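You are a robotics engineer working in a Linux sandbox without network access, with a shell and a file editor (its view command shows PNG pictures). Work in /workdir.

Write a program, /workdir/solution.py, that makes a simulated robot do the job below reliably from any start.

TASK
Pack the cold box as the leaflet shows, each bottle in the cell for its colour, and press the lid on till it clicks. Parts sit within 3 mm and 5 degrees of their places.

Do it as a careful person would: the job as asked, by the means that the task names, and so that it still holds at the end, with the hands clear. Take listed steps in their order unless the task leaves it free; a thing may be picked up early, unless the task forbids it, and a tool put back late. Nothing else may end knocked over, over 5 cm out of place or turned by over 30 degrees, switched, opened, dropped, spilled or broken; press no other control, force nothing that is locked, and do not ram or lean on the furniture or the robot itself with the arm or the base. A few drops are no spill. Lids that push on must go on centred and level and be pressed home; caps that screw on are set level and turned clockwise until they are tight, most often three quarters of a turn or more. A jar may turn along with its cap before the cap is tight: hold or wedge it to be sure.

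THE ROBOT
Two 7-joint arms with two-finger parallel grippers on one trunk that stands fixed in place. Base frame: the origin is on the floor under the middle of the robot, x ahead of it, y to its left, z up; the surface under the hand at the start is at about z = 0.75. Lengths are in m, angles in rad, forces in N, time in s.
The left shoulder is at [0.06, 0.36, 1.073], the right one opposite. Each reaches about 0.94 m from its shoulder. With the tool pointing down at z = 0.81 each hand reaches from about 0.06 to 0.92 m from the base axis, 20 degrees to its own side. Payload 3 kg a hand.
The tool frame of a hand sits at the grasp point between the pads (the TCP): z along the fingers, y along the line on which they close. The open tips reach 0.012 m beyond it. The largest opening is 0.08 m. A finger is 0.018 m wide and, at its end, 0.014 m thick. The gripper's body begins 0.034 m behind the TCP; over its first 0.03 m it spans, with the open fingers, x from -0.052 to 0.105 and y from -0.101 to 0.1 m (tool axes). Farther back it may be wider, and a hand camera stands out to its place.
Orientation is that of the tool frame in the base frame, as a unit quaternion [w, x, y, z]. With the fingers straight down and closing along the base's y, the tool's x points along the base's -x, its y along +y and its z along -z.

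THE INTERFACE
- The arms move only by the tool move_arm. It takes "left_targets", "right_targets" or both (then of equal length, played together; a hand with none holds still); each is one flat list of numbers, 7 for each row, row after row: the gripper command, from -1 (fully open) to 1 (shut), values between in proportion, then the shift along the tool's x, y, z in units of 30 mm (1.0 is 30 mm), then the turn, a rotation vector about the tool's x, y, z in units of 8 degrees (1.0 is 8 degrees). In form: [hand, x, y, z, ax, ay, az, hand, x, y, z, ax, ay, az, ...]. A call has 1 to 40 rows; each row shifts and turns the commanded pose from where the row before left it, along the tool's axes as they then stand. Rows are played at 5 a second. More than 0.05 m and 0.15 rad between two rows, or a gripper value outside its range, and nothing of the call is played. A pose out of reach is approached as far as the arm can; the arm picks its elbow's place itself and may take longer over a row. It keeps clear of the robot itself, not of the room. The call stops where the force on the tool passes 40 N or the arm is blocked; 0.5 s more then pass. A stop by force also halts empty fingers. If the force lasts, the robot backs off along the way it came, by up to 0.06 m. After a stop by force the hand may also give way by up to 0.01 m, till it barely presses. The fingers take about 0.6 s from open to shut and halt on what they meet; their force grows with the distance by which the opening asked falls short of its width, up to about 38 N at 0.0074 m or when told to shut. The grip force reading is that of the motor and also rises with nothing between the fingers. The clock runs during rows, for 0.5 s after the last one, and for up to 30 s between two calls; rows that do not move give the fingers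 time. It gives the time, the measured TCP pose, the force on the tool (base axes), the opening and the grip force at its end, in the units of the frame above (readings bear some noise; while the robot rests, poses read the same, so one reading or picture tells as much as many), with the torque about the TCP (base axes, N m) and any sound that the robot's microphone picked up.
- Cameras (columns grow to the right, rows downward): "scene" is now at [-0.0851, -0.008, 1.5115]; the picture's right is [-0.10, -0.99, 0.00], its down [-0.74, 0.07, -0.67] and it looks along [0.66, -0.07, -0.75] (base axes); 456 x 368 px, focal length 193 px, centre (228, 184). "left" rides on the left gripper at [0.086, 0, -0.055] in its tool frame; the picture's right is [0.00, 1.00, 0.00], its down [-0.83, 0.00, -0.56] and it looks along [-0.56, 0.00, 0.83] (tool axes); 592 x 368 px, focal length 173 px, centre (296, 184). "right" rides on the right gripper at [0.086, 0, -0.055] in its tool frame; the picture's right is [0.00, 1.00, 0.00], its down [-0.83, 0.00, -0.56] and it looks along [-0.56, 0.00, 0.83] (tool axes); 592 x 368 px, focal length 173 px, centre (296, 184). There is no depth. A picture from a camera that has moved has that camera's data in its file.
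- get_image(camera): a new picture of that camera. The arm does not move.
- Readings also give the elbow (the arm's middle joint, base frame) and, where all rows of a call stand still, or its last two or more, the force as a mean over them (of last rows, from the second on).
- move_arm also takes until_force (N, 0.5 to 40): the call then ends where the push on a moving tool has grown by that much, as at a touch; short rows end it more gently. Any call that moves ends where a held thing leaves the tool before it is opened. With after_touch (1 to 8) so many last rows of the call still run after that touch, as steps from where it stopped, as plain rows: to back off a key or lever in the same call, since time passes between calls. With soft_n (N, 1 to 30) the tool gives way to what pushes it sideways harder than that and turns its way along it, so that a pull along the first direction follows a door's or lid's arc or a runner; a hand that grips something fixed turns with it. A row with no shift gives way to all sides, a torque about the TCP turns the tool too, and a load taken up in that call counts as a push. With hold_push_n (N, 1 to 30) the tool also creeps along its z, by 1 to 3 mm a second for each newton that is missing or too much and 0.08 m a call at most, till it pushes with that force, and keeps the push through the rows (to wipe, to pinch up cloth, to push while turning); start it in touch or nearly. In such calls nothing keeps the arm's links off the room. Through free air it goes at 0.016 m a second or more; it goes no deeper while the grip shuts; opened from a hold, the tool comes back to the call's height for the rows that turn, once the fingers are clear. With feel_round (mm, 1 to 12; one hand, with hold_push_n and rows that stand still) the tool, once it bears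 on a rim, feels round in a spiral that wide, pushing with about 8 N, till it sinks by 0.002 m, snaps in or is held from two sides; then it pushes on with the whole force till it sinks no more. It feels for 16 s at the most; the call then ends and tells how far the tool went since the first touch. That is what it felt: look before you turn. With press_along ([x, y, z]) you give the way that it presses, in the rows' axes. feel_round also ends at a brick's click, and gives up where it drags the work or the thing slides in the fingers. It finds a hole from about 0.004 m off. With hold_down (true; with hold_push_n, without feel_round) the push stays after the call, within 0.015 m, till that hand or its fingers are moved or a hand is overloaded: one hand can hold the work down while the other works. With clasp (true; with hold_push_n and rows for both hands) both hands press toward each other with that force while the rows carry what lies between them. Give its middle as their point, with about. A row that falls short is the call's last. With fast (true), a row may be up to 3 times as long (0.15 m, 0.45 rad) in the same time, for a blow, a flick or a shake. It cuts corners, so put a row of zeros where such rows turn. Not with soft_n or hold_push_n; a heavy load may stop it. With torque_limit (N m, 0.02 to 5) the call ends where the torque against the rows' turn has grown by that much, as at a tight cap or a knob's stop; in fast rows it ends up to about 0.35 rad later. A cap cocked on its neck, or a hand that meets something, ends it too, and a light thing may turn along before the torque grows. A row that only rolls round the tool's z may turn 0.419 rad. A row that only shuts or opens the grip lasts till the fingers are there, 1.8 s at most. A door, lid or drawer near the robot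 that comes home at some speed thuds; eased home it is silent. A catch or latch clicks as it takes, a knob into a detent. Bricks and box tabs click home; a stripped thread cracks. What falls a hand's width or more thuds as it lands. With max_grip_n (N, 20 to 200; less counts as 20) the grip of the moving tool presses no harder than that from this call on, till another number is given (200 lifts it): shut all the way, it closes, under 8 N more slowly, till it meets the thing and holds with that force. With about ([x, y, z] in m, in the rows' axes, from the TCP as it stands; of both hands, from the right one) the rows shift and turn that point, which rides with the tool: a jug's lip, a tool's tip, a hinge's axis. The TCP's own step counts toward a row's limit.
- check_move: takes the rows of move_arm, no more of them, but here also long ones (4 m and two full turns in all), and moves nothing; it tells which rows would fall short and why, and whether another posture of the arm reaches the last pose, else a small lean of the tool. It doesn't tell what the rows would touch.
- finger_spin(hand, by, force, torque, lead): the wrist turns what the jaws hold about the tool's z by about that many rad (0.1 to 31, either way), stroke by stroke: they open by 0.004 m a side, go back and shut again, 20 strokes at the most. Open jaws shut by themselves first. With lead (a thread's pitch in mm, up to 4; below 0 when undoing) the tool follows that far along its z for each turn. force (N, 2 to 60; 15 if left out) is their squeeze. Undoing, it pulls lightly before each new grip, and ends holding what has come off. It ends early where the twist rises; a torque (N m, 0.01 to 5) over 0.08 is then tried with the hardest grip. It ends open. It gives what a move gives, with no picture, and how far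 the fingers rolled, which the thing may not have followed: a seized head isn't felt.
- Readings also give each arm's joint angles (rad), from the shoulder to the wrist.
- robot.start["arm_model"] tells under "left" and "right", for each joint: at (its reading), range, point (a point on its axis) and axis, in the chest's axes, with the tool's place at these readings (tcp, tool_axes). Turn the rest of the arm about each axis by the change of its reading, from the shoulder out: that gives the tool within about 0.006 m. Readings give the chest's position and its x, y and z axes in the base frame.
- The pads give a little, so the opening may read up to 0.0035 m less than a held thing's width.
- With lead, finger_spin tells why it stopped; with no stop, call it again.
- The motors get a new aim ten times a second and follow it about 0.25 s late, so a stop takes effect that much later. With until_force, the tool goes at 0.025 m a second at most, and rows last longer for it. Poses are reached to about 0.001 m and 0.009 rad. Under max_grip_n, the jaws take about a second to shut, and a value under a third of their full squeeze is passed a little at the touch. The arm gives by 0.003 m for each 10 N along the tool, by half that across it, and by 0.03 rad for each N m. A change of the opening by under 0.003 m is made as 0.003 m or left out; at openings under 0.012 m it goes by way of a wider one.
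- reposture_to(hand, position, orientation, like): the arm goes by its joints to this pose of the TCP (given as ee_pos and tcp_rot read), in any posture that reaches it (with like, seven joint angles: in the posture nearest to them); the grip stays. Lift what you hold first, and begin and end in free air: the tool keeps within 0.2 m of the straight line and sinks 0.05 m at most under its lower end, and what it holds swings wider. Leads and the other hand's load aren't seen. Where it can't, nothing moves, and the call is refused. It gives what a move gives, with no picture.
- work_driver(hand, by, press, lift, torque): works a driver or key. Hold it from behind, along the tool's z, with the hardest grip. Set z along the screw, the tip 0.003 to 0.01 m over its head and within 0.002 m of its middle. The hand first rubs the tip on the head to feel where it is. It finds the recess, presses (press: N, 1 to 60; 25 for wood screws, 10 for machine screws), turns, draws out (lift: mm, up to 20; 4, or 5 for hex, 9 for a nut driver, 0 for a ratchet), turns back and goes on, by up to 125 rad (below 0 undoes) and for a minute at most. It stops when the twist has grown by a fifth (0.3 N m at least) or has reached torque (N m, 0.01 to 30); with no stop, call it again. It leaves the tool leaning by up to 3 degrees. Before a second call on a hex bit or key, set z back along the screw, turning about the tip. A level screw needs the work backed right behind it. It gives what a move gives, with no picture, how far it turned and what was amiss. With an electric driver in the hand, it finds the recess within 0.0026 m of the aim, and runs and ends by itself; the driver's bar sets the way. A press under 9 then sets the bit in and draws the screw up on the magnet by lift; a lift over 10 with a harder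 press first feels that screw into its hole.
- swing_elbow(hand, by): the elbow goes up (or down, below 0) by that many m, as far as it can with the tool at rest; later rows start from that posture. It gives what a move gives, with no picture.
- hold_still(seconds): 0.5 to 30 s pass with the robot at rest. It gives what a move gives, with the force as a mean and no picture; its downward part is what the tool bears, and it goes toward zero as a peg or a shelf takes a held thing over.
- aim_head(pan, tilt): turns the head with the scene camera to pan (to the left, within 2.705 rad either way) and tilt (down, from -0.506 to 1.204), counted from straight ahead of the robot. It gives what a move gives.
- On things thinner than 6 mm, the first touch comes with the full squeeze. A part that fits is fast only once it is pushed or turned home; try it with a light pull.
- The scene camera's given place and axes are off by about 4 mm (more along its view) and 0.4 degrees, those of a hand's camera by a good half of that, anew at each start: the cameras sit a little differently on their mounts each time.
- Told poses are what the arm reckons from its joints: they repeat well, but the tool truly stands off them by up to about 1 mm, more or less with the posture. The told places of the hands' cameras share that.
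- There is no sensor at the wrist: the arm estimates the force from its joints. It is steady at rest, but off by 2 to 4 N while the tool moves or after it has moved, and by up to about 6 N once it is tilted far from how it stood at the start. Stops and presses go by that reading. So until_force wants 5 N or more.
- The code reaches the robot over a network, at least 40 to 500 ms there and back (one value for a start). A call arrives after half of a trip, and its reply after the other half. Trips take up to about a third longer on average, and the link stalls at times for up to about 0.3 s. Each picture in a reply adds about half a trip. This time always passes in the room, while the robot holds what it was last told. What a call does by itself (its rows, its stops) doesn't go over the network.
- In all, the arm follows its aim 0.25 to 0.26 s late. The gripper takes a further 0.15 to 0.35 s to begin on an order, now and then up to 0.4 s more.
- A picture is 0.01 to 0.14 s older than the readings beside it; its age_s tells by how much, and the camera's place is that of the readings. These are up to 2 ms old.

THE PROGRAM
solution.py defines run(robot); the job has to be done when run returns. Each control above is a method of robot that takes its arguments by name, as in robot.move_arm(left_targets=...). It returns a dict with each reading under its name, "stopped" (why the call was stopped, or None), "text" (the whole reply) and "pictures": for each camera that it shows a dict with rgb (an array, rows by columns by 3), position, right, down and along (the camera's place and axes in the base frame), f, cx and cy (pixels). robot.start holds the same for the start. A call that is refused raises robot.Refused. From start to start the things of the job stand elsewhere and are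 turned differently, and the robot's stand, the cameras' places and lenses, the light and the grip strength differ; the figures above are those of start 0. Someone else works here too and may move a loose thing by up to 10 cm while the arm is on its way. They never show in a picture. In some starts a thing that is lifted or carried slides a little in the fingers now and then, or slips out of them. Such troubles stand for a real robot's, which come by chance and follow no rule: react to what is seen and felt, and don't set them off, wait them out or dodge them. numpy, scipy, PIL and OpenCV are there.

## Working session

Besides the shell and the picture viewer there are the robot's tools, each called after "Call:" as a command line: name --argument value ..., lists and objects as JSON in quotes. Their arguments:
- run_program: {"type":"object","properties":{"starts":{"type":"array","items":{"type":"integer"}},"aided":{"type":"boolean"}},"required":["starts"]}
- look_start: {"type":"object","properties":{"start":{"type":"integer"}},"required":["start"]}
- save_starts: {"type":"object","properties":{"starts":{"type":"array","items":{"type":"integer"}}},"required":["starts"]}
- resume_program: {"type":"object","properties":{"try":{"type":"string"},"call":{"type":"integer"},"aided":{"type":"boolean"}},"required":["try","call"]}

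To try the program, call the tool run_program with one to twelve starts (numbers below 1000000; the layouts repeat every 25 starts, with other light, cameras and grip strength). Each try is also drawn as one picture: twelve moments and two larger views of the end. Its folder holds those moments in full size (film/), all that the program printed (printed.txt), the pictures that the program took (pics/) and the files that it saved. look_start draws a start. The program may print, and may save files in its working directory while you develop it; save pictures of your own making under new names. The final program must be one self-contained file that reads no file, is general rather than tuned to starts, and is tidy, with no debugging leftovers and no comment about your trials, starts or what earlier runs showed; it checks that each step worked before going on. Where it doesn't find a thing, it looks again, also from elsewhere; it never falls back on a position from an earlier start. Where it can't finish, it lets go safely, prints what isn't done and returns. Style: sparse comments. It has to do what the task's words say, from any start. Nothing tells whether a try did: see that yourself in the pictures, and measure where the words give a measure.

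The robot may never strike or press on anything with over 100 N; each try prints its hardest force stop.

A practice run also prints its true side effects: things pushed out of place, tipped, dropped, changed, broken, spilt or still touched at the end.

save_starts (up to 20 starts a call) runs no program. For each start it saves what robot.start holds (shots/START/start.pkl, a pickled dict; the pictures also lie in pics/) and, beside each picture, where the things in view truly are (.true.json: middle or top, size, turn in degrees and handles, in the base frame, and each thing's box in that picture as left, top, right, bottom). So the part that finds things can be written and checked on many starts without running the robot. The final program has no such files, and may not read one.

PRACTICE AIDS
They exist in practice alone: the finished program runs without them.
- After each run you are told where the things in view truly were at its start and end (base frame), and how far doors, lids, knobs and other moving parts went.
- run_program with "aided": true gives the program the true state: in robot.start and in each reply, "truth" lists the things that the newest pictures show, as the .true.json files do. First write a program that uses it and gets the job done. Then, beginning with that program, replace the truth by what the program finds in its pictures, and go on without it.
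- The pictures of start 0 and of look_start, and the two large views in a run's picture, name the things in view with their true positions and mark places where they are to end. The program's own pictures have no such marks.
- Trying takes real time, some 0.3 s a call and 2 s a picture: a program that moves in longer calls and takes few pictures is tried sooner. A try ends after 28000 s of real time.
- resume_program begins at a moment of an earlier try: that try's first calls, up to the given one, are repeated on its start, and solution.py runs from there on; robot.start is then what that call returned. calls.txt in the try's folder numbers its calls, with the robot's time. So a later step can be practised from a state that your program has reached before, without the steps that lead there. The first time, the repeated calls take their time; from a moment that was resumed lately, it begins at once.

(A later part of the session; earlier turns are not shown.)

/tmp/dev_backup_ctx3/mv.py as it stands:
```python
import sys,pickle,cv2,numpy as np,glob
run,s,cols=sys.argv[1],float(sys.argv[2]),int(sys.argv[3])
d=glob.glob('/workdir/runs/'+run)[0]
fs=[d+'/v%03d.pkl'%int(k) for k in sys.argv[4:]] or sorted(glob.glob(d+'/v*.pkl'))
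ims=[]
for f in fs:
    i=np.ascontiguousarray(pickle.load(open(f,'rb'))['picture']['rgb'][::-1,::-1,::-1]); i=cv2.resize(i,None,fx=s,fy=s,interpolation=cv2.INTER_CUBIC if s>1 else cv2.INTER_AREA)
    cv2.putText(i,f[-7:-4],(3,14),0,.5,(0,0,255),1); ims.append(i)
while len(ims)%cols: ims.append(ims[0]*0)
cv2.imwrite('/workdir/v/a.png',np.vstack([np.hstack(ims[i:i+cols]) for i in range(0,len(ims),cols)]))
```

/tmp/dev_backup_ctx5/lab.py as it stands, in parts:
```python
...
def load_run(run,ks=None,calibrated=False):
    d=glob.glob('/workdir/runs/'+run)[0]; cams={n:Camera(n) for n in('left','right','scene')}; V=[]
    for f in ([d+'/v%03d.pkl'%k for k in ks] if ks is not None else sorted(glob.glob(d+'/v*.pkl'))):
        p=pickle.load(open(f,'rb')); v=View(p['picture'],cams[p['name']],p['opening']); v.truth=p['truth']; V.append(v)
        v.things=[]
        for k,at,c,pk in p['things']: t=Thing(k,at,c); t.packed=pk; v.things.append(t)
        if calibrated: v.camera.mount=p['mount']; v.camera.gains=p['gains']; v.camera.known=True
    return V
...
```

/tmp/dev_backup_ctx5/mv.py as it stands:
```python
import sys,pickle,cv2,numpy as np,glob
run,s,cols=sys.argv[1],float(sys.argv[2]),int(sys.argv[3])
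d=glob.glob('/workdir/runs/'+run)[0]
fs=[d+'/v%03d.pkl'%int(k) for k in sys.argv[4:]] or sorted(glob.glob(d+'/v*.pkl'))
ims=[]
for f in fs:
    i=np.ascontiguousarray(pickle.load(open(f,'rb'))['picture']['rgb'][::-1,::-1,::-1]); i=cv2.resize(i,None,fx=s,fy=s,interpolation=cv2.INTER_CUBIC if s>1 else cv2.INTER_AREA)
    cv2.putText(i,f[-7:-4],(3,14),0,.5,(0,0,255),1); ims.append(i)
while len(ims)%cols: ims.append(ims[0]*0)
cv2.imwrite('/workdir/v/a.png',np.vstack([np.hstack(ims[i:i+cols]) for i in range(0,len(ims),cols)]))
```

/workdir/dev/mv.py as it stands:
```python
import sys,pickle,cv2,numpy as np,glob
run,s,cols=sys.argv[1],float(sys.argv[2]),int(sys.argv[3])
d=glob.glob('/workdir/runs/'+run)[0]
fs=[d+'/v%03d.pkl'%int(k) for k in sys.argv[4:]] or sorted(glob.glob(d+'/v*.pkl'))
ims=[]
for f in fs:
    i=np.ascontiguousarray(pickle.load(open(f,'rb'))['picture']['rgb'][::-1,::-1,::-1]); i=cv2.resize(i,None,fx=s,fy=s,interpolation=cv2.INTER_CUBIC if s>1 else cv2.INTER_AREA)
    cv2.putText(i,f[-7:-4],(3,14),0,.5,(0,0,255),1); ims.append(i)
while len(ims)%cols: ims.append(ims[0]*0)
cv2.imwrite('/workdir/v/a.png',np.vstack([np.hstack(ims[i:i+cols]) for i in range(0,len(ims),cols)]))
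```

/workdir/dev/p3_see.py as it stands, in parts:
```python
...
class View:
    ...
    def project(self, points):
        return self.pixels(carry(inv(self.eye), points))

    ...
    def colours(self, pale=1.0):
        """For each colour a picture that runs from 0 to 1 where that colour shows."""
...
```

Call:
run_program --starts '[115,116,117,118,119,120,121,122,123,124]'

```text
start 115: the program ran to its end; ended at 648 s after 308 calls; force stops 0; side effects: none; picture: runs/054_start115/film.png
truly, at the start (base frame, m): long divider middle [0.672, 0.148, 0.787], turned -135.0 degrees; short divider middle [0.679, 0.233, 0.787], turned -135.0 degrees; short divider middle [0.587, 0.142, 0.787], turned -135.0 degrees; ice pack middle [0.469, -0.023, 0.802], turned -135.0 degrees; ice pack middle [0.412, -0.08, 0.802], turned -135.0 degrees; pink yoghurt bottle middle [0.573, -0.184, 0.805], turned -135.0 degrees; yellow yoghurt bottle middle [0.514, -0.118, 0.805], turned 167.0 degrees; green yoghurt bottle middle [0.494, 0.062, 0.805], turned -148.0 degrees; yellow yoghurt bottle middle [0.627, -0.131, 0.805], turned -135.0 degrees; green yoghurt bottle middle [0.456, -0.336, 0.796], turned 100.0 degrees; pink yoghurt bottle middle [0.287, -0.154, 0.771], turned -43.0 degrees; temperature logger middle [0.54, 0.033, 0.803], turned -135.0 degrees; cold box lid middle [0.902, 0.289, 0.795], turned -7.0 degrees; cold box leaflet middle [0.655, -0.372, 0.883], turned -133.0 degrees; packing board middle [0.695, 0.083, 0.767], turned -135.0 degrees; cold box middle [0.739, 0.039, 0.801], turned -135.0 degrees
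truly, at the end (base frame, m): cold box lid middle [0.739, 0.038, 0.869], turned 45.0 degrees; cold box leaflet middle [0.655, -0.372, 0.883], turned -133.0 degrees
The box is packed and shut.

start 116: the program ran to its end; ended at 565 s after 293 calls; force stops 0; side effects: none; picture: runs/054_start116/film.png
truly, at the start (base frame, m): long divider middle [0.371, 0.53, 0.787], turned -90.0 degrees; short divider middle [0.315, 0.595, 0.787], turned -90.0 degrees; short divider middle [0.315, 0.465, 0.787], turned -90.0 degrees; ice pack middle [0.348, 0.265, 0.802], turned -90.0 degrees; ice pack middle [0.348, 0.185, 0.802], turned -90.0 degrees; pink yoghurt bottle middle [0.625, 0.233, 0.79], turned 163.0 degrees; yellow yoghurt bottle middle [0.44, 0.048, 0.771], turned 1.0 degrees; green yoghurt bottle middle [0.398, 0.313, 0.805], turned -89.0 degrees; yellow yoghurt bottle middle [0.575, 0.319, 0.805], turned -11.0 degrees; green yoghurt bottle middle [0.568, 0.12, 0.805], turned -178.0 degrees; pink yoghurt bottle middle [0.501, 0.232, 0.805], turned -14.0 degrees; temperature logger middle [0.358, 0.355, 0.803], turned -90.0 degrees; cold box lid middle [0.449, 0.812, 0.795], turned -70.0 degrees; cold box middle [0.495, 0.5, 0.801], turned -90.0 degrees; packing board middle [0.433, 0.5, 0.767], turned -90.0 degrees; woven sack middle [0.792, 0.605, 1.122]
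truly, at the end (base frame, m): cold box lid middle [0.495, 0.501, 0.869], turned -90.0 degrees; cold box middle [0.495, 0.501, 0.801], turned -90.0 degrees; packing board middle [0.433, 0.5, 0.767], turned -90.0 degrees; woven sack middle [0.792, 0.605, 1.122]
The box is packed and shut.

start 117: the program ran to its end; ended at 638 s after 297 calls; force stops 0; side effects: none; picture: runs/054_start117/film.png
truly, at the start (base frame, m): long divider middle [0.708, 0.183, 0.787], turned -135.0 degrees; short divider middle [0.714, 0.269, 0.787], turned -135.0 degrees; short divider middle [0.622, 0.177, 0.787], turned -135.0 degrees; ice pack middle [0.504, 0.012, 0.802], turned -135.0 degrees; ice pack middle [0.448, -0.045, 0.802], turned -135.0 degrees; pink yoghurt bottle middle [0.491, -0.285, 0.796], turned -63.0 degrees; yellow yoghurt bottle middle [0.542, -0.095, 0.805], turned 141.0 degrees; green yoghurt bottle middle [0.532, 0.114, 0.805], turned -33.0 degrees; yellow yoghurt bottle middle [0.632, -0.259, 0.797], turned -131.0 degrees; green yoghurt bottle middle [0.556, -0.202, 0.805], turned -135.0 degrees; pink yoghurt bottle middle [0.4, -0.071, 0.805], turned 176.0 degrees; temperature logger middle [0.575, 0.069, 0.803], turned -135.0 degrees; cold box lid middle [0.901, 0.38, 0.795], turned -138.0 degrees; cold box leaflet middle [0.694, -0.338, 0.883], turned -135.0 degrees; packing board middle [0.73, 0.118, 0.767], turned -135.0 degrees; cold box middle [0.774, 0.074, 0.801], turned -135.0 degrees
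truly, at the end (base frame, m): cold box lid middle [0.773, 0.074, 0.869], turned -135.0 degrees
The box is packed and shut.

start 118: the program ran to its end; ended at 789 s after 316 calls; force stops 0; side effects: none; picture: runs/054_start118/film.png
truly, at the start (base frame, m): long divider middle [0.672, 0.077, 0.787], turned -135.0 degrees; short divider middle [0.679, 0.163, 0.787], turned -135.0 degrees; short divider middle [0.587, 0.071, 0.787], turned -135.0 degrees; ice pack middle [0.469, -0.094, 0.802], turned -135.0 degrees; ice pack middle [0.412, -0.151, 0.802], turned -135.0 degrees; pink yoghurt bottle middle [0.617, -0.241, 0.805], turned -47.0 degrees; yellow yoghurt bottle middle [0.373, -0.326, 0.771], turned 131.0 degrees; green yoghurt bottle middle [0.337, -0.163, 0.805], turned 110.0 degrees; yellow yoghurt bottle middle [0.652, -0.191, 0.805], turned -39.0 degrees; green yoghurt bottle middle [0.566, -0.314, 0.805], turned 111.0 degrees; pink yoghurt bottle middle [0.518, -0.2, 0.805], turned -135.0 degrees; temperature logger middle [0.54, -0.037, 0.803], turned -135.0 degrees; cold box lid middle [0.947, 0.267, 0.795], turned 147.0 degrees; cold box leaflet middle [0.659, -0.444, 0.883], turned -135.0 degrees; packing board middle [0.695, 0.012, 0.767], turned -135.0 degrees; cold box middle [0.739, -0.032, 0.801], turned -135.0 degrees
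truly, at the end (base frame, m): cold box lid middle [0.74, -0.032, 0.869], turned -135.0 degrees; cold box leaflet middle [0.659, -0.444, 0.883], turned -135.0 degrees
The box is packed and shut.

start 119: the program ran to its end; ended at 1075 s after 484 calls; force stops 0; side effects: none; picture: runs/054_start119/film.png
truly, at the start (base frame, m): long divider middle [0.672, 0.148, 0.787], turned -135.0 degrees; short divider middle [0.679, 0.233, 0.787], turned -135.0 degrees; short divider middle [0.587, 0.142, 0.787], turned -135.0 degrees; ice pack middle [0.469, -0.023, 0.802], turned -135.0 degrees; ice pack middle [0.412, -0.08, 0.802], turned -135.0 degrees; pink yoghurt bottle middle [0.573, -0.184, 0.805], turned -135.0 degrees; yellow yoghurt bottle middle [0.402, -0.27, 0.771], turned -42.0 degrees; green yoghurt bottle middle [0.495, 0.081, 0.805], turned -150.0 degrees; yellow yoghurt bottle middle [0.627, -0.131, 0.805], turned -135.0 degrees; green yoghurt bottle middle [0.52, -0.237, 0.805], turned -135.0 degrees; pink yoghurt bottle middle [0.385, -0.158, 0.805], turned 121.0 degrees; temperature logger middle [0.54, 0.033, 0.803], turned -135.0 degrees; cold box lid middle [0.964, 0.33, 0.795], turned -62.0 degrees; cold box leaflet middle [0.678, -0.396, 0.883], turned -133.0 degrees; packing board middle [0.695, 0.083, 0.767], turned -135.0 degrees; cold box middle [0.739, 0.039, 0.801], turned -135.0 degrees
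truly, at the end (base frame, m): long divider middle [0.74, 0.039, 0.803], turned -135.0 degrees; short divider middle [0.757, 0.057, 0.803], turned 135.0 degrees; short divider middle [0.722, 0.022, 0.803], turned 135.0 degrees; ice pack middle [0.815, 0.115, 0.818], turned -135.0 degrees; ice pack middle [0.664, -0.036, 0.818], turned -135.0 degrees; pink yoghurt bottle middle [0.795, 0.055, 0.821], turned -122.0 degrees; yellow yoghurt bottle middle [0.402, -0.27, 0.771], turned -42.0 degrees; green yoghurt bottle middle [0.723, -0.014, 0.821], turned -165.0 degrees; yellow yoghurt bottle middle [0.759, 0.021, 0.821], turned -90.0 degrees; green yoghurt bottle middle [0.52, -0.237, 0.805], turned -135.0 degrees; pink yoghurt bottle middle [0.385, -0.158, 0.805], turned 121.0 degrees; temperature logger middle [0.66, -0.003, 0.819], turned -135.0 degrees; cold box lid middle [0.964, 0.33, 0.795], turned -62.0 degrees; cold box leaflet middle [0.678, -0.396, 0.883], turned -133.0 degrees
Trying again: the yellow bottle is not in sight.
Trying again: the yellow bottle is not in sight.
Trying again: the yellow bottle is not in sight.
Trying again: the yellow bottle is not in sight.
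Trying again: the yellow bottle is not in sight.
Trying again: the yellow bottle is not in sight.
Trying again: the yellow bottle is not in sight.
Trying again: the yellow bottle is not in sight.
Trying again: the yellow bottle is not in sight.
Stopped: the yellow bottle is not in sight. Not done: yellow bottle, green bottle, pink bottle, lid.

start 120: the program ran to its end; ended at 1212 s after 552 calls; force stops 0; side effects: none; picture: runs/054_start120/film.png
truly, at the start (base frame, m): long divider middle [0.708, 0.042, 0.787], turned -135.0 degrees; short divider middle [0.714, 0.127, 0.787], turned -135.0 degrees; short divider middle [0.622, 0.035, 0.787], turned -135.0 degrees; ice pack middle [0.504, -0.129, 0.802], turned -135.0 degrees; ice pack middle [0.448, -0.186, 0.802], turned -135.0 degrees; pink yoghurt bottle middle [0.609, -0.291, 0.805], turned -135.0 degrees; yellow yoghurt bottle middle [0.517, -0.298, 0.805], turned 48.0 degrees; green yoghurt bottle middle [0.439, -0.264, 0.805], turned 132.0 degrees; yellow yoghurt bottle middle [0.726, -0.3, 0.795], turned 153.0 degrees; green yoghurt bottle middle [0.537, -0.378, 0.805], turned -35.0 degrees; pink yoghurt bottle middle [0.321, -0.256, 0.771], turned -45.0 degrees; temperature logger middle [0.575, -0.073, 0.803], turned -135.0 degrees; cold box lid middle [0.949, 0.229, 0.795], turned -124.0 degrees; cold box leaflet middle [0.694, -0.48, 0.883], turned -135.0 degrees; packing board middle [0.73, -0.023, 0.767], turned -135.0 degrees; cold box middle [0.774, -0.067, 0.801], turned -135.0 degrees
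truly, at the end (base frame, m): cold box lid middle [0.775, -0.068, 0.869], turned 45.0 degrees; cold box leaflet middle [0.694, -0.48, 0.883], turned -135.0 degrees
Trying again: the short divider does not go in.
Trying again: something is in the way of the short divider.
Trying again: something is in the way of the short divider.
Trying again: something is in the way of the short divider.
Trying again: something is in the way of the short divider.
Trying again: something is in the way of the short divider.
Trying again: the ice pack did not come up.
Trying again: the right hand did not get through (stopped in row 12 (right hand): the held thing left the tool; the commanded pose is now the measured one).
Trying again: the yellow bottle did not come up.
The box is packed and shut.

start 121: the program ran to its end; ended at 591 s after 287 calls; force stops 0; side effects: none; picture: runs/054_start121/film.png
truly, at the start (base frame, m): long divider middle [0.371, 0.53, 0.787], turned -90.0 degrees; short divider middle [0.315, 0.595, 0.787], turned -90.0 degrees; short divider middle [0.315, 0.465, 0.787], turned -90.0 degrees; ice pack middle [0.348, 0.265, 0.802], turned -90.0 degrees; ice pack middle [0.348, 0.185, 0.802], turned -90.0 degrees; pink yoghurt bottle middle [0.605, 0.342, 0.796], turned 85.0 degrees; yellow yoghurt bottle middle [0.418, 0.125, 0.805], turned -55.0 degrees; green yoghurt bottle middle [0.445, 0.294, 0.805], turned -118.0 degrees; yellow yoghurt bottle middle [0.536, 0.3, 0.805], turned -90.0 degrees; green yoghurt bottle middle [0.554, 0.12, 0.805], turned -12.0 degrees; pink yoghurt bottle middle [0.486, 0.222, 0.805], turned -78.0 degrees; temperature logger middle [0.358, 0.355, 0.803], turned -90.0 degrees; cold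 box lid middle [0.392, 0.818, 0.795], turned -65.0 degrees; cold box middle [0.495, 0.5, 0.801], turned -90.0 degrees; packing board middle [0.433, 0.5, 0.767], turned -90.0 degrees; cold box leaflet middle [0.742, 0.148, 0.883], turned -91.0 degrees
truly, at the end (base frame, m): cold box lid middle [0.496, 0.5, 0.869], turned -90.0 degrees; cold box middle [0.496, 0.5, 0.801], turned -90.0 degrees; packing board middle [0.433, 0.5, 0.767], turned -90.0 degrees; woven sack middle [0.792, 0.605, 1.122]
Trying again: no free way for the pink bottle.
The box is packed and shut.

start 122: the program ran to its end; ended at 1017 s after 503 calls; force stops 0; side effects: cold bottle5 on the floor; picture: runs/054_start122/film.png
truly, at the start (base frame, m): long divider middle [0.708, 0.183, 0.787], turned -135.0 degrees; short divider middle [0.714, 0.269, 0.787], turned -135.0 degrees; short divider middle [0.622, 0.177, 0.787], turned -135.0 degrees; ice pack middle [0.504, 0.012, 0.802], turned -135.0 degrees; ice pack middle [0.448, -0.044, 0.802], turned -135.0 degrees; pink yoghurt bottle middle [0.487, -0.307, 0.796], turned 21.0 degrees; yellow yoghurt bottle middle [0.467, -0.141, 0.805], turned 166.0 degrees; green yoghurt bottle middle [0.562, -0.053, 0.805], turned -37.0 degrees; yellow yoghurt bottle middle [0.672, -0.119, 0.805], turned 149.0 degrees; green yoghurt bottle middle [0.582, -0.193, 0.805], turned -26.0 degrees; pink yoghurt bottle middle [0.534, 0.098, 0.805], turned -34.0 degrees; temperature logger middle [0.575, 0.069, 0.803], turned -135.0 degrees; cold box lid middle [0.957, 0.311, 0.795], turned -80.0 degrees; cold box leaflet middle [0.694, -0.338, 0.883], turned -135.0 degrees; cold box middle [0.774, 0.074, 0.801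], turned -135.0 degrees; packing board middle [0.73, 0.118, 0.767], turned -135.0 degrees
truly, at the end (base frame, m): long divider middle [0.774, 0.075, 0.803], turned -135.0 degrees; short divider middle [0.792, 0.093, 0.803], turned 135.0 degrees; short divider middle [0.757, 0.058, 0.803], turned -45.0 degrees; ice pack middle [0.851, 0.151, 0.818], turned -135.0 degrees; ice pack middle [0.7, 0.0, 0.818], turned -135.0 degrees; pink yoghurt bottle middle [0.831, 0.093, 0.821], turned 65.0 degrees; yellow yoghurt bottle middle [0.794, 0.129, 0.821], turned -164.0 degrees; green yoghurt bottle middle [0.757, 0.094, 0.821], turned 8.0 degrees; yellow yoghurt bottle middle [0.795, 0.057, 0.821], turned 178.0 degrees; green yoghurt bottle middle [0.759, 0.021, 0.821], turned 22.0 degrees; pink yoghurt bottle middle [0.418, 0.177, 0.021], turned 58.0 degrees; temperature logger middle [0.694, 0.034, 0.819], turned -120.0 degrees; cold box lid middle [0.957, 0.311, 0.795], turned -80.0 degrees
Trying again: the left hand did not get through (stopped in row 5 (left hand): the held thing left the tool; the commanded pose is now the measured one).
Trying again: the pink bottle is not in sight.
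Trying again: the pink bottle is not in sight.
Trying again: the pink bottle is not in sight.
Trying again: the pink bottle is not in sight.
Trying again: the pink bottle is not in sight.
Trying again: the pink bottle is not in sight.
Trying again: the pink bottle is not in sight.
Trying again: the pink bottle is not in sight.
Stopped: the pink bottle is not in sight. Not done: pink bottle, lid.

start 123: the program ran to its end; ended at 518 s after 281 calls; force stops 0; side effects: none; picture: runs/054_start123/film.png
truly, at the start (base frame, m): long divider middle [0.421, 0.53, 0.787], turned -90.0 degrees; short divider middle [0.365, 0.595, 0.787], turned -90.0 degrees; short divider middle [0.365, 0.465, 0.787], turned -90.0 degrees; ice pack middle [0.398, 0.265, 0.802], turned -90.0 degrees; ice pack middle [0.398, 0.185, 0.802], turned -90.0 degrees; pink yoghurt bottle middle [0.586, 0.225, 0.805], turned -90.0 degrees; yellow yoghurt bottle middle [0.508, 0.15, 0.805], turned -90.0 degrees; green yoghurt bottle middle [0.498, 0.255, 0.805], turned 3.0 degrees; yellow yoghurt bottle middle [0.586, 0.3, 0.805], turned -90.0 degrees; green yoghurt bottle middle [0.613, 0.04, 0.796], turned -51.0 degrees; pink yoghurt bottle middle [0.425, 0.131, 0.805], turned -126.0 degrees; temperature logger middle [0.408, 0.355, 0.803], turned -90.0 degrees; cold box lid middle [0.543, 0.841, 0.795], turned 82.0 degrees; cold box leaflet middle [0.78, 0.152, 0.883], turned -90.0 degrees; packing board middle [0.483, 0.5, 0.767], turned -90.0 degrees; cold box middle [0.545, 0.5, 0.801], turned -90.0 degrees
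truly, at the end (base frame, m): cold box lid middle [0.545, 0.499, 0.869], turned 90.0 degrees; cold box middle [0.545, 0.499, 0.801], turned -90.0 degrees; packing board middle [0.483, 0.5, 0.767], turned -90.0 degrees
The box is packed and shut.

start 124: the program ran to its end; ended at 648 s after 315 calls; force stops 0; side effects: none; picture: runs/054_start124/film.png
truly, at the start (base frame, m): long divider middle [0.672, 0.077, 0.787], turned -135.0 degrees; short divider middle [0.679, 0.163, 0.787], turned -135.0 degrees; short divider middle [0.587, 0.071, 0.787], turned -135.0 degrees; ice pack middle [0.469, -0.094, 0.802], turned -135.0 degrees; ice pack middle [0.412, -0.151, 0.802], turned -135.0 degrees; pink yoghurt bottle middle [0.574, -0.255, 0.805], turned -135.0 degrees; yellow yoghurt bottle middle [0.438, -0.257, 0.805], turned -11.0 degrees; green yoghurt bottle middle [0.583, -0.125, 0.805], turned -40.0 degrees; yellow yoghurt bottle middle [0.627, -0.202, 0.805], turned -135.0 degrees; green yoghurt bottle middle [0.417, -0.353, 0.771], turned 134.0 degrees; pink yoghurt bottle middle [0.339, -0.175, 0.805], turned -127.0 degrees; temperature logger middle [0.54, -0.037, 0.803], turned -135.0 degrees; cold box lid middle [0.91, 0.21, 0.795], turned 135.0 degrees; cold box leaflet middle [0.651, -0.442, 0.883], turned -136.0 degrees; packing board middle [0.695, 0.012, 0.767], turned -135.0 degrees; cold box middle [0.739, -0.032, 0.801], turned -135.0 degrees
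truly, at the end (base frame, m): cold box lid middle [0.74, -0.032, 0.869], turned -135.0 degrees; cold box leaflet middle [0.651, -0.442, 0.883], turned -136.0 degrees
The box is packed and shut.
```

```bash
cd /workdir/runs; head -30 054_start119/log.txt | cut -c1-170; grep -n 'TROUBLE' 054_start119/log.txt | head -3; awk '/TROUBLE/{n++} n==1' 054_start119/log.txt | cut -c1-170 | head -40
```

```text
  0.0 #0 v-1 board 1.84 0.819
  4.6 #1 v-1 KEY left joints allow a turn about the tool's z of [4.538, -2.967]
  7.3 #2 v-1 KEY right joints allow a turn about the tool's z of [1.396, -4.712]
  7.3 #3 v-1 KEY taken 
 12.9 #7 v2 calib 0.02 0.795 -0.114 [0.3 0.7 1.9 1.9 0.9 -0.2]
 12.9 #7 v2 calib 0.0006 0.796 -0.00362 [0.3 0.7 1.8 1.9 0.9 -0.2]
 31.9 #17 v7 read [4.0 5.0] [8.3 8.8 7.9]
 31.9 #17 v7 read [0.0 3.0] [8.9 8.9 8.7]
 31.9 #17 v7 bottle pink 0.804 0.835 [275.6 40.9 45.7] 0.689
 31.9 #17 v7 bottle green 0.788 0.828 [350.6 41.0 45.5] 0.683
 31.9 #17 v7 bottle pink 0.766 0.761 [389.4 -111.7 45.5] 0.437
 31.9 #17 v7 bottle yellow 0.747 0.778 [200.5 40.6 45.4] 0.38
 31.9 #17 v7    steady 17.6 0.316 -18.7 27.8
 31.9 #17 v7    steady 19.4 0.341 -4.67 27.9
 31.9 #17 v7    steady 9.35 0.19 -59.7 91.3
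 31.9 #17 v7 bottle green 0.68 0.761 [143.3 -202.0 45.4] 0.418
 31.9 #17 v7 fallen yellow bottle 0.0811 252 [498.8 79.3 63.2] [-0.2 0.8 -0.6]
 43.4 #23 v10 bottle pink 0.825 0.76 [389.4 -111.5 45.5] 0.276
 43.4 #23 v10 bottle pink 0.816 0.836 [275.5 40.8 45.7] 0.559
 43.4 #23 v10 bottle green 0.814 0.814 [350.6 41.1 45.5] 0.725
 43.4 #23 v10 bottle yellow 0.766 0.79 [200.4 40.7 45.3] 0.277
 43.4 #23 v10    steady 23.4 0.288 -25.8 19.3
 43.4 #23 v10 bottle green 0.706 0.648 [143.0 -202.6 42.9] 0.583
 43.4 #23 v10 fallen yellow bottle 0.0721 348 [462.3 89.4 41.7] [0.1 0.4 -0.9]
 53.8 #25 v10 hop [0.2 -7.3 -5.2 25.2 -3.6 11.9 3.1] [-0.1 -7.2 -5.0 25.2 -3.4 11.8 2.9] [374.9 -574.3 1130] 6.1 None
 55.2 #26 v10 hop [-1.9 -7.1 -3.5 25.1 -2.4 11.6 2.1] [-1.8 -7.1 -3.5 25.1 -2.4 11.6 2.0] [374.5 -574.6 1153] 8.82 None
 56.7 #27 v10 hop [-3.9 -6.4 -1.8 25.4 -1.2 11.3 1.0] [-3.9 -6.4 -1.8 25.4 -1.2 11.3 1.1] [373.9 -574.8 1130] 6.13 None
 58.1 #28 v10 hop [-6.0 -5.2 0.0 25.8 0.0 10.8 0.0] [-5.8 -5.2 -0.1 25.8 -0.1 10.8 0.1] [373.5 -574.8 1073] 0 None
 58.1 #28 v10 STRAIGHTENED right [-5.8 -5.2 -0.1 25.8 -0.1 10.8 0.1]
 69.1 #34 v13 calib 0.02 0.809 0.921 [-0.7 1.9 5.1 2.6 0.3 -0.0]
120:532.9 #232 v62 TROUBLE the yellow bottle is not in sight
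130:588.5 #259 v75 TROUBLE the yellow bottle is not in sight
140:647.6 #287 v88 TROUBLE the yellow bottle is not in sight
532.9 #232 v62 TROUBLE the yellow bottle is not in sight
559.6 #246 v69 bottle pink 0.783 0.81 [389.4 -111.5 46.0] 0.383
559.6 #246 v69 bottle green 0.748 0.821 [350.9 41.1 45.2] 0.824
559.6 #246 v69 fallen yellow bottle 0.421 227 [482.0 -21.2 -29.1] [-0.8 -0.1 0.6]
571.1 #252 v72 bottle pink 0.822 0.796 [389.4 -111.5 46.0] 0.314
571.1 #252 v72 bottle green 0.786 0.826 [350.8 41.1 45.3] 0.769
571.1 #252 v72 fallen yellow bottle 0 0 [443.9 -89.3 -60.0] [0.1 -0.2 1.0]
588.5 #259 v75 bottle pink 0.822 0.778 [389.5 -111.3 46.1] 0.393
588.5 #259 v75 bottle green 0.78 0.831 [350.7 41.3 45.3] 0.766
588.5 #259 v75 fallen yellow bottle 0.00285 67 [462.9 -110.5 -52.4] [0.3 -0.1 -0.9]
```

```bash
cd /workdir/runs; grep -n 'TROUBLE' 054_start122/log.txt | head -1; grep -B14 -m1 -A3 TROUBLE 054_start122/log.txt | cut -c1-220; echo; grep -B30 -m1 -A40 TROUBLE 054_start120/log.txt | cut -c1-200
```

```text
107:511.3 #243 v65 TROUBLE the left hand did not get through (stopped in row 5 (left hand): the held thing left the tool; the commanded pose is now the measured one)
471.8 #221 v60 check yellow bottle 0.78 86 [0.6 -0.2 1.6 -6.3 -2.5 -0.0] [0.8 0.4 1.4 4.6 11.0 10.0] 1
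471.8 #221 v60 PLAN green bottle left [0.0 0.0 86.5] lean 0 skew 90 drop 0 cost 0.00419 from [239.6 -60.4 -0.1] tilt 0.311 to [-0.9 -26.0 16.3]
475.1 #223 v61 refit green bottle [86.2] 108 [0.8 1.3 -0.1 1.6 -0.3 -0.0] 53.2 53.7 1
481.4 #226 v61 shut 29.1 35.3 [0.4 -0.0 86.0]
486.7 #229 v62 gauge 0.805 101 [0.7 -0.4 0.1 2.2 24.6 0.0] 48.3 far 48.7 [1.1 -0.4 -0.2 2.1 26.7 0.1] 29.1
488.2 #231 v63 gauge 0.81 101 [0.7 -0.3 0.0 1.7 24.8 0.0] 49.7 far 50.3 [1.1 -0.3 -0.2 1.6 26.8 0.0] 29.1
495.0 #233 v63 down [0.1 -0.0 -0.2] [-1.6 1.4 3.5] False
498.6 #236 v64 check green bottle 0.777 82 [0.5 -0.0 1.4 -3.8 1.0 -0.0] [0.8 0.4 1.3 5.4 12.1 10.0] 1
498.6 #236 v64 PLAN pink bottle left [0.0 0.0 86.5] lean 0 skew 105 drop 0 cost 0.00549 from [152.8 -187.8 0.1] tilt 0.116 to [50.2 -26.0 15.7]
501.6 #238 v65 refit pink bottle [85.0] 108 [0.5 1.3 0.2 -0.1 0.3 0.0] 52 52 1
507.7 #241 v65 shut 29 34.3 [0.0 -0.3 86.6]
511.3 #243 v65 STOP stopped in row 5 (left hand): the held thing left the tool; the commanded pose is now the measured one
511.3 #243 v65 KEY heard thud, thud
511.3 #243 v65 SOUND heard thud, thud
511.3 #243 v65 TROUBLE the left hand did not get through (stopped in row 5 (left hand): the held thing left the tool; the commanded pose is now the measured one)
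539.0 #261 v72 fallen pink bottle 0.398 27 [281.6 282.8 213.0] [0.1 0.9 -0.4]
554.3 #268 v75 fallen pink bottle 0.563 55 [256.6 271.5 209.3] [-0.0 -1.0 0.3]
570.8 #275 v78 fallen pink bottle 0.452 42 [252.2 253.0 213.9] [-0.2 -0.9 0.3]

 50.1 #28 v12 PLAN long divider right [0.0 0.0 55.0] lean 0 skew 180 drop 0.028 cost 0.361 from [-30.0 -124.0 -0.0] tilt 0.0765 to [-1.5 -0.1 16.1]
 66.4 #33 v14 refit long divider [95.4 89.3] 376 [-0.5 -0.1 0.4 -2.0 -0.8 -0.2] 219 219 1
 72.8 #36 v14 shut 2.6 27.3 [-0.5 0.1 54.8]
 77.0 #39 v15 gauge 0.817 116 [-0.0 -0.4 -0.0 -5.0 0.0 4.9] 62.4 far 62.4 [-0.0 -0.4 -0.0 -5.0 0.0 4.9] 2.6
 78.4 #41 v16 gauge 0.8 117 [0.0 -0.7 0.0 -2.1 -0.0 -1.4] 60.7 far 60.7 [0.0 -0.7 0.0 -2.1 -0.0 -1.4] 2.6
 96.3 #46 v16 down [0.4 0.7 27.9] [-1.7 3.8 1.6] False
103.3 #51 v18 check long divider 0.943 261 [-0.2 0.6 0.4 -12.4 0.8 3.9] [0.3 0.3 0.5 7.5 3.1 1.3] 1
103.3 #51 v18 PLAN short divider right [0.0 0.0 52.0] lean 10 skew 180 drop 0.019 cost 0.477 from [35.0 -180.0 -0.0] tilt 0.0765 to [-24.7 0.3 15.9]
111.1 #55 v20 refit short divider [89.9 92.8] 243 [-0.3 0.0 0.3 3.0 0.9 -2.0] 142 144 1
116.9 #58 v20 shut 2.9 27.4 [-0.2 -0.1 52.2]
123.1 #61 v21 gauge 0.909 71 [0.0 -0.5 0.0 1.7 0.0 1.7] 47.4 far 47.4 [0.0 -0.5 0.0 1.7 0.0 1.7] 2.9
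124.4 #63 v22 gauge 0.914 72 [0.0 -0.5 0.0 1.4 0.0 1.4] 48.2 far 48.2 [0.0 -0.5 0.0 1.4 0.0 1.4] 2.9
152.6 #71 v22 down [0.5 -0.1 18.5] [-1.2 0.1 0.3] False
159.9 #76 v24 check short divider 0.937 138 [1.1 -0.5 -0.9 11.2 11.7 -4.3] [0.5 0.5 0.9 14.5 5.4 2.5] 1
159.9 #76 v24 PLAN short divider right [0.0 0.0 52.0] lean 10 skew 180 drop 0.019 cost 0.454 from [-95.0 -180.0 -0.0] tilt 0.0765 to [25.4 -1.3 16.2]
168.1 #80 v26 refit short divider [85.1 95.2] 242 [-0.1 0.3 0.6 1.6 -1.9 -2.5] 137 135 1
174.2 #83 v26 shut 2.9 27.2 [-0.7 -0.2 52.1]
180.3 #86 v27 gauge 0.908 71 [0.0 -0.5 0.0 1.7 0.0 1.7] 47.3 far 47.3 [0.0 -0.5 0.0 1.7 0.0 1.7] 2.9
181.7 #88 v28 gauge 0.906 71 [0.0 -0.5 0.0 1.6 -0.0 2.1] 47.2 far 47.2 [0.0 -0.5 0.0 1.6 -0.0 2.1] 2.9
201.3 #94 v28 down [-0.2 -0.1 41.7] [-1.9 1.1 3.3] True
202.8 #97 v30 gauge 0.826 52 [0.0 -0.4 -0.0 -0.7 -0.0 1.7] 30.8 far 30.8 [0.0 -0.4 -0.0 -0.7 -0.0 1.7] 2.9
213.6 #101 v30 down [-0.4 0.5 39.5] [-3.2 2.8 5.5] True
214.9 #104 v32 gauge 0.494 49 [0.0 -0.5 -0.0 0.3 -0.0 1.2] 9.13 far 9.13 [0.0 -0.5 -0.0 0.3 -0.0 1.2] 2.9
226.0 #108 v32 down [-0.8 0.5 35.1] [-0.8 3.1 3.8] True
227.3 #111 v34 gauge 0.512 41 [0.0 -0.3 -0.0 -3.4 -0.0 1.3] 9.8 far 9.8 [0.0 -0.3 -0.0 -3.4 -0.0 1.3] 2.9
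234.9 #114 v34 down [-1.8 0.8 37.0] [-4.3 2.4 7.0] True
236.2 #117 v36 gauge 0.597 39 [0.0 -0.3 -0.0 -5.0 -0.0 1.2] 12.2 far 12.2 [0.0 -0.3 -0.0 -5.0 -0.0 1.2] 2.9
242.8 #120 v36 down [-0.5 -0.5 40.6] [-1.3 2.1 1.9] True
244.2 #123 v38 gauge 0.45 45 [0.0 -0.4 -0.0 -2.0 -0.0 1.1] 7.25 far 7.25 [0.0 -0.4 -0.0 -2.0 -0.0 1.1] 2.9
263.3 #129 v38 down [-2.8 1.7 29.6] [-6.4 2.2 16.5] False
264.9 #131 v39 TROUBLE the short divider does not go in
276.9 #136 v40 set 17.5 [-1.4 0.2 0.6]
288.3 #140 v40 set 16.3 [-0.1 2.5 1.8]
300.3 #144 v40 set 15.2 [-0.1 0.2 1.7]
301.4 #145 v40 TROUBLE something is in the way of the short divider
313.4 #151 v41 set 15.5 [-0.6 0.0 2.0]
315.8 #153 v41 set 30.4 [-0.2 0.2 1.1]
327.8 #157 v41 set 14.4 [-0.1 -0.5 2.0]
328.9 #158 v41 TROUBLE something is in the way of the short divider
339.1 #163 v42 set 14.5 [-0.6 -1.9 2.0]
350.9 #167 v42 set 13.2 [-0.1 1.2 1.7]
362.8 #171 v42 set 12.8 [-1.0 -1.2 2.9]
364.5 #172 v42 TROUBLE something is in the way of the short divider
379.2 #179 v43 set 12.4 [-1.5 2.1 1.0]
382.2 #181 v43 set 27.6 [-1.6 0.6 -1.4]
394.7 #185 v43 set 11.1 [-3.3 0.9 -0.3]
395.8 #186 v43 TROUBLE something is in the way of the short divider
409.5 #193 v44 set 10.9 [-1.9 2.1 1.1]
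421.3 #197 v44 set 10.4 [-3.1 1.1 -0.6]
433.8 #201 v44 set 9 [-1.2 0.2 0.8]
434.7 #202 v44 TROUBLE something is in the way of the short divider
448.7 #209 v45 set 9 [0.1 0.0 0.2]
461.2 #213 v45 set 7.4 [-1.8 -0.3 -0.1]
464.4 #215 v45 PLAN short divider right [0.0 0.0 52.0] lean 10 skew 0 drop 0.019 cost 0.511 from [-95.1 -179.6 0.6] tilt 0.213 to [23.9 1.1 15.7]
473.9 #220 v47 refit short divider [65.9 84.3] 246 [-1.0 -1.1 -0.3 -11.2 1.9 -1.4] 99.6 137 1
478.1 #222 v47 DESC [-0.4 0.8 -2.3 4.2 -4.3 3.4] [-0.2 -0.6 0.4] None
480.3 #224 v48 shut 2.9 26.7 [-0.1 0.8 53.8]
486.6 #227 v49 gauge 0.906 74 [0.0 -0.5 0.0 -0.7 0.0 1.7] 48.9 far 48.9 [0.0 -0.5 0.0 -0.7 0.0 1.7] 2.9
488.0 #229 v50 gauge 0.912 74 [0.0 -0.4 0.0 -0.3 0.0 2.1] 49.5 far 49.5 [0.0 -0.4 0.0 -0.3 0.0 2.1] 2.9
516.1 #237 v50 down [0.6 0.1 19.0] [-0.5 0.6 1.4] False
523.5 #242 v52 check short divider 0.943 134 [1.0 -0.3 -0.6 4.7 2.4 -2.2] [0.5 0.5 0.9 14.0 5.5 2.5] 1
523.5 #242 v52 PLAN ice pack left [-18.0 0.0 82.0] lean 20 skew 180 drop 0.006 cost 1.78 from [235.0 -147.0 -0.0] tilt 0.0765 to [-106.7 0.1 16.1]
539.0 #247 v54 refit ice pack [92.6 94.3] 226 [0.1 0.3 0.4 1.1 4.3 -1.2] 139 139 1
544.9 #250 v54 shut 19.8 26.6 [-17.5 0.9 83.1]
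546.5 #251 v54 STOP stopped in row 4 (left hand): the held thing left the tool; the commanded pose is now the measured one
546.5 #251 v54 TROUBLE the ice pack did not come up
582.9 #270 v61 still ice pack 0.982 472
582.9 #270 v61 still ice pack 0.977 434
582.9 #270 v61 still logger 0.942 153
582.9 #270 v61 bottle pink 0.835 0.837 [275.0 40.2 45.9] 0.43
582.9 #270 v61 bottle yellow 0.809 0.803 [345.1 -19.6 45.7] 0.356
```

```bash
cd /workdir/dev; python mv.py 054_start119 1 2 3 4 5 6 8 9
```

```text
(no output)
```

View /workdir/v/a.png

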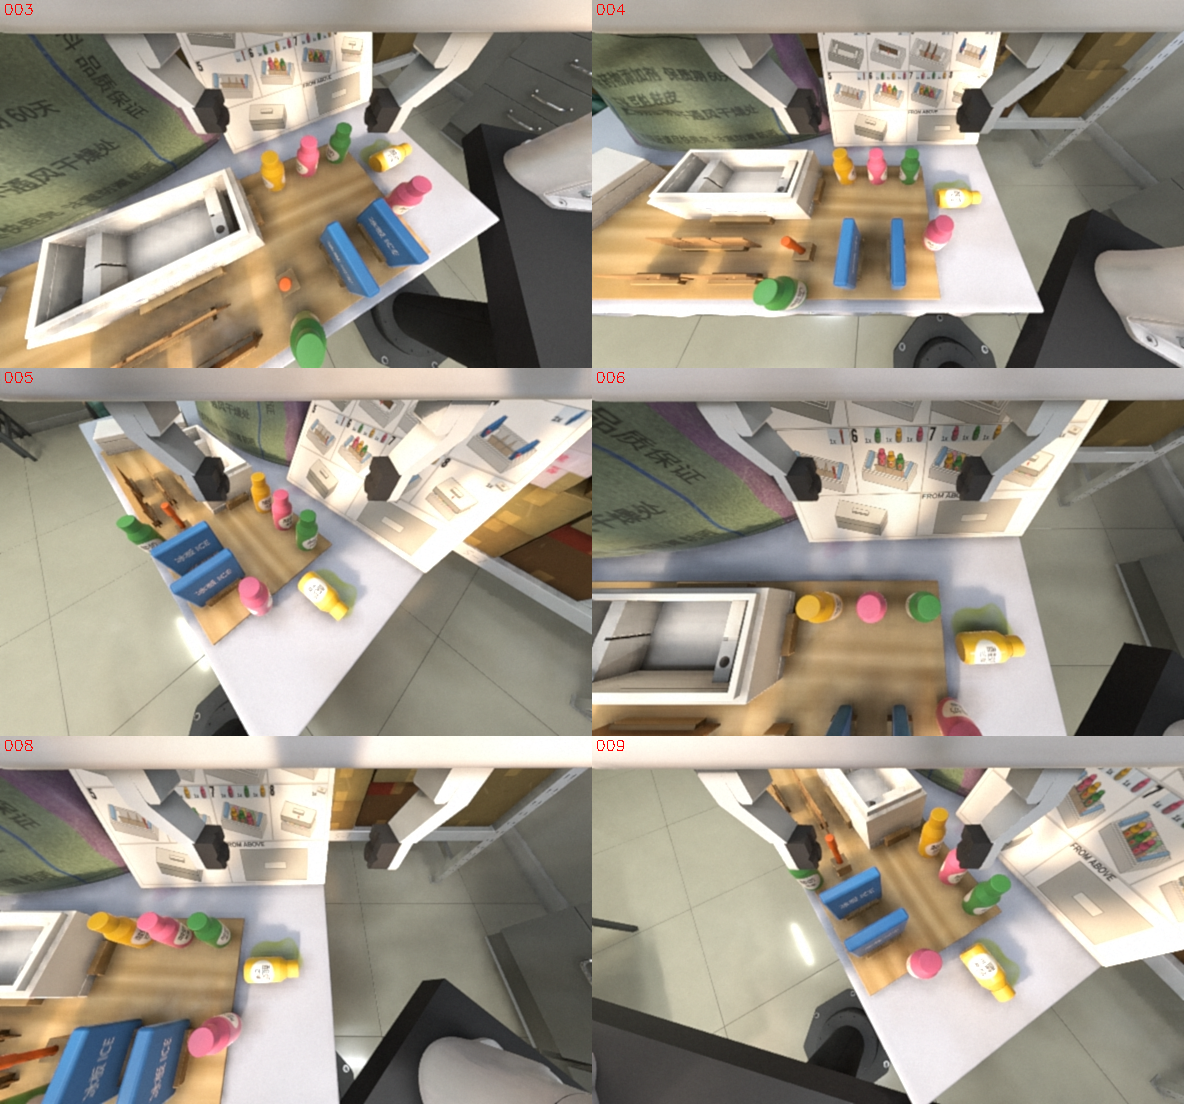

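```bash
cd /workdir/dev; cat > t40.py <<'EOF'
from lab import *
V=load_run('054_start119',[3,4,5,6,8,9],True)
ims=[]
for v in V:
    c=np.array([.402,-.27,.771]); p=v.project(c[None])[0].astype(int)
    m=v.colours(); sl=np.s_[max(0,p[1]-45):p[1]+45,max(0,p[0]-45):p[0]+45]
    hsv=cv2.cvtColor(v.rgb*v.camera.gains/255,cv2.COLOR_RGB2HSV)
    t=np.vstack([v.rgb[sl][...,::-1],np.repeat(m['yellow'][sl][...,None],3,2)*255,np.repeat(m['wood'][sl][...,None],3,2)*255,np.repeat(m['white'][sl][...,None],3,2)*255]); ims.append(cv2.resize(t,None,fx=2.2,fy=2.2))
    print(v.camera.gains)
    for dx in range(-12,13,6):
        print([ (tuple(v.rgb[p[1]+dy,p[0]+dx].astype(int).tolist()), int(hsv[p[1]+dy,p[0]+dx,0]), round(float(hsv[p[1]+dy,p[0]+dx,1]),2)) for dy in (-8,0,8)])
cv2.imwrite('/workdir/v/a.png',np.hstack(ims))
EOF
python t40.py | head -24
```

```text
[0.9682407 0.9954882 1.0422083]
[((211, 197, 188), 356, 0.04), ((252, 251, 162), 64, 0.32), ((250, 205, 72), 46, 0.69)]
[((244, 236, 219), 49, 0.03), ((247, 240, 228), 40, 0.01), ((245, 207, 117), 43, 0.48)]
[((254, 254, 249), 208, 0.05), ((251, 246, 234), 163, 0.01), ((200, 178, 139), 40, 0.25)]
[((254, 234, 105), 54, 0.55), ((254, 238, 174), 51, 0.26), ((132, 124, 93), 51, 0.24)]
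[((140, 99, 28), 38, 0.78), ((208, 156, 39), 42, 0.8), ((116, 119, 92), 76, 0.19)]
[0.9682407 0.9954882 1.0422083]
[((203, 185, 148), 41, 0.21), ((254, 247, 116), 59, 0.51), ((169, 161, 112), 55, 0.29)]
[((254, 252, 158), 63, 0.34), ((254, 254, 240), 154, 0.03), ((209, 171, 75), 44, 0.61)]
[((254, 254, 237), 123, 0.03), ((254, 254, 248), 207, 0.05), ((221, 206, 172), 43, 0.16)]
[((254, 254, 248), 205, 0.05), ((254, 254, 252), 214, 0.06), ((222, 214, 189), 51, 0.08)]
[((254, 250, 134), 61, 0.44), ((254, 254, 208), 71, 0.15), ((196, 167, 91), 44, 0.5)]
[0.9682407 0.9954882 1.0422083]
[((253, 205, 58), 46, 0.75), ((216, 164, 43), 43, 0.78), ((138, 137, 104), 65, 0.2)]
[((254, 246, 115), 59, 0.51), ((254, 238, 94), 56, 0.6), ((202, 164, 77), 43, 0.59)]
[((254, 254, 169), 65, 0.3), ((254, 254, 250), 211, 0.06), ((221, 210, 195), 28, 0.05)]
[((253, 252, 186), 66, 0.23), ((252, 246, 232), 81, 0.01), ((253, 252, 249), 214, 0.06)]
[((202, 188, 179), 359, 0.05), ((254, 254, 253), 216, 0.07), ((235, 232, 226), 212, 0.03)]
[0.9682407 0.9954882 1.0422083]
[((254, 253, 219), 74, 0.1), ((241, 189, 51), 44, 0.77), ((177, 135, 35), 43, 0.79)]
[((190, 179, 169), 18, 0.04), ((241, 230, 209), 40, 0.06), ((178, 138, 38), 44, 0.77)]
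[((215, 209, 202), 253, 0.01), ((221, 212, 198), 40, 0.03), ((176, 138, 53), 42, 0.67)]
[((247, 245, 237), 203, 0.04), ((245, 238, 225), 58, 0.01), ((177, 145, 70), 43, 0.57)]
[((254, 254, 246), 199, 0.04), ((242, 215, 159), 42, 0.29), ((177, 137, 45), 43, 0.72)][ WARN:0@0.339] global loadsave.cpp:1063 imwrite_ Unsupported depth image for selected encoder is fallbacked to CV_8U.
```

View /workdir/v/a.png

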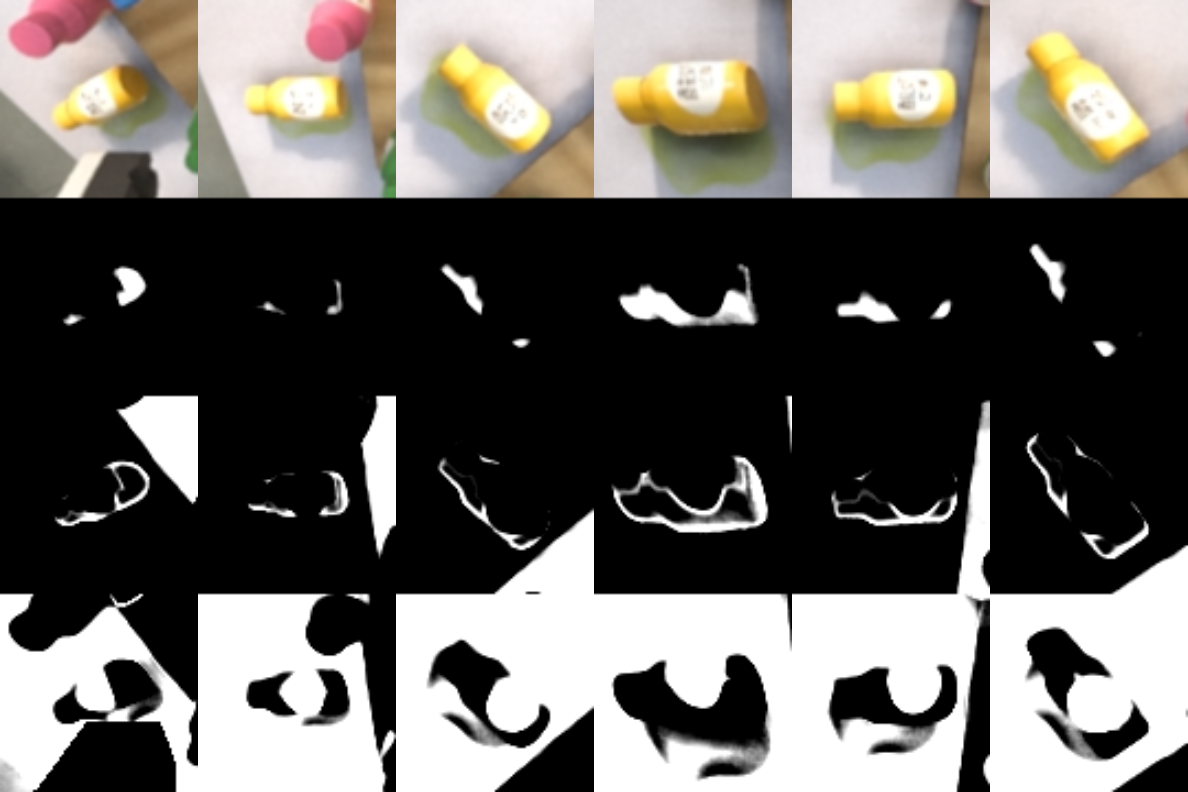

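```bash
cd /workdir/dev; cat t22.py; ls -d ../runs/0[2-5]*_start* | wc -l; for r in ../runs/0*; do [ -f $r/v012.pkl ] && echo -n "$(basename $r) "; done | fold -w 200; df -h /workdir | tail -1
```

```text
import glob,re,sys
for d in sorted(glob.glob('/workdir/runs/'+sys.argv[1])):
    try: L=open(d+'/log.txt').read().split('\n')
    except: continue
    for i,l in enumerate(L):
        if ' STOP ' in l and 'left the tool' in l:
            pl=[x for x in L[:i] if ' PLAN ' in x or ' STAGE ' in x]; sh=[x for x in L[:i] if ' shut ' in x]
            if not pl or not sh: continue
            m=re.search(r'(PLAN|STAGE) (.*?) (left|right).*from (\[.*?\])',pl[-1])
            if not m: continue
            nx=[x for x in L[i:] if (' PLAN ' in x or ' STAGE ' in x) and m[2] in x or 'SCOOP' in x]
            n=re.search(r'from (\[.*?\]) tilt (\S+)',nx[0]) if nx else None
            print(d[-11:],m[2],'dt %.1f'%(float(l.split()[0])-float(sh[-1].split()[0])),re.search(r'row \d+',l)[0],m[4],'->',n.groups() if n else None)
110
006_start0 007_start13 007_start2 007_start5 007_start7 007_start8 008_start10 008_start11 009_start10 009_start11 009_start12 013_start10 013_start11 013_start12 013_start14 013_start3 013_start7 015
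_start25 015_start29 015_start31 015_start33 015_start34 015_start39 016_start26 016_start27 016_start30 016_start31 019_start31 020_start27 020_start30 020_start36 021_start25 021_start26 021_start29
 021_start31 021_start33 021_start34 021_start35 021_start39 025_start26 025_start27 025_start28 025_start29 025_start30 025_start31 025_start32 025_start33 025_start35 025_start36 025_start38 025_sta
rt39 031_start33 032_start36 033_start25 033_start27 033_start28 033_start29 033_start32 033_start33 033_start34 033_start35 033_start36 033_start37 033_start38 033_start39 036_start50 036_start51 036
_start52 036_start54 036_start55 036_start56 036_start57 036_start60 036_start61 036_start62 037_start75 037_start76 037_start79 037_start80 037_start82 037_start83 037_start84 037_start85 037_start88
 037_start89 038_start85 048_start100 048_start101 048_start103 048_start104 048_start105 048_start108 048_start109 048_start110 048_start113 048_start114 051_start15 051_start16 051_start17 051_start
18 051_start19 051_start20 051_start21 051_start22 051_start23 051_start24 054_start115 054_start116 054_start117 054_start118 054_start119 054_start120 054_start121 054_start122 054_start123 054_star
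t124 /dev/vda        252G   11G   71G  14% /
```

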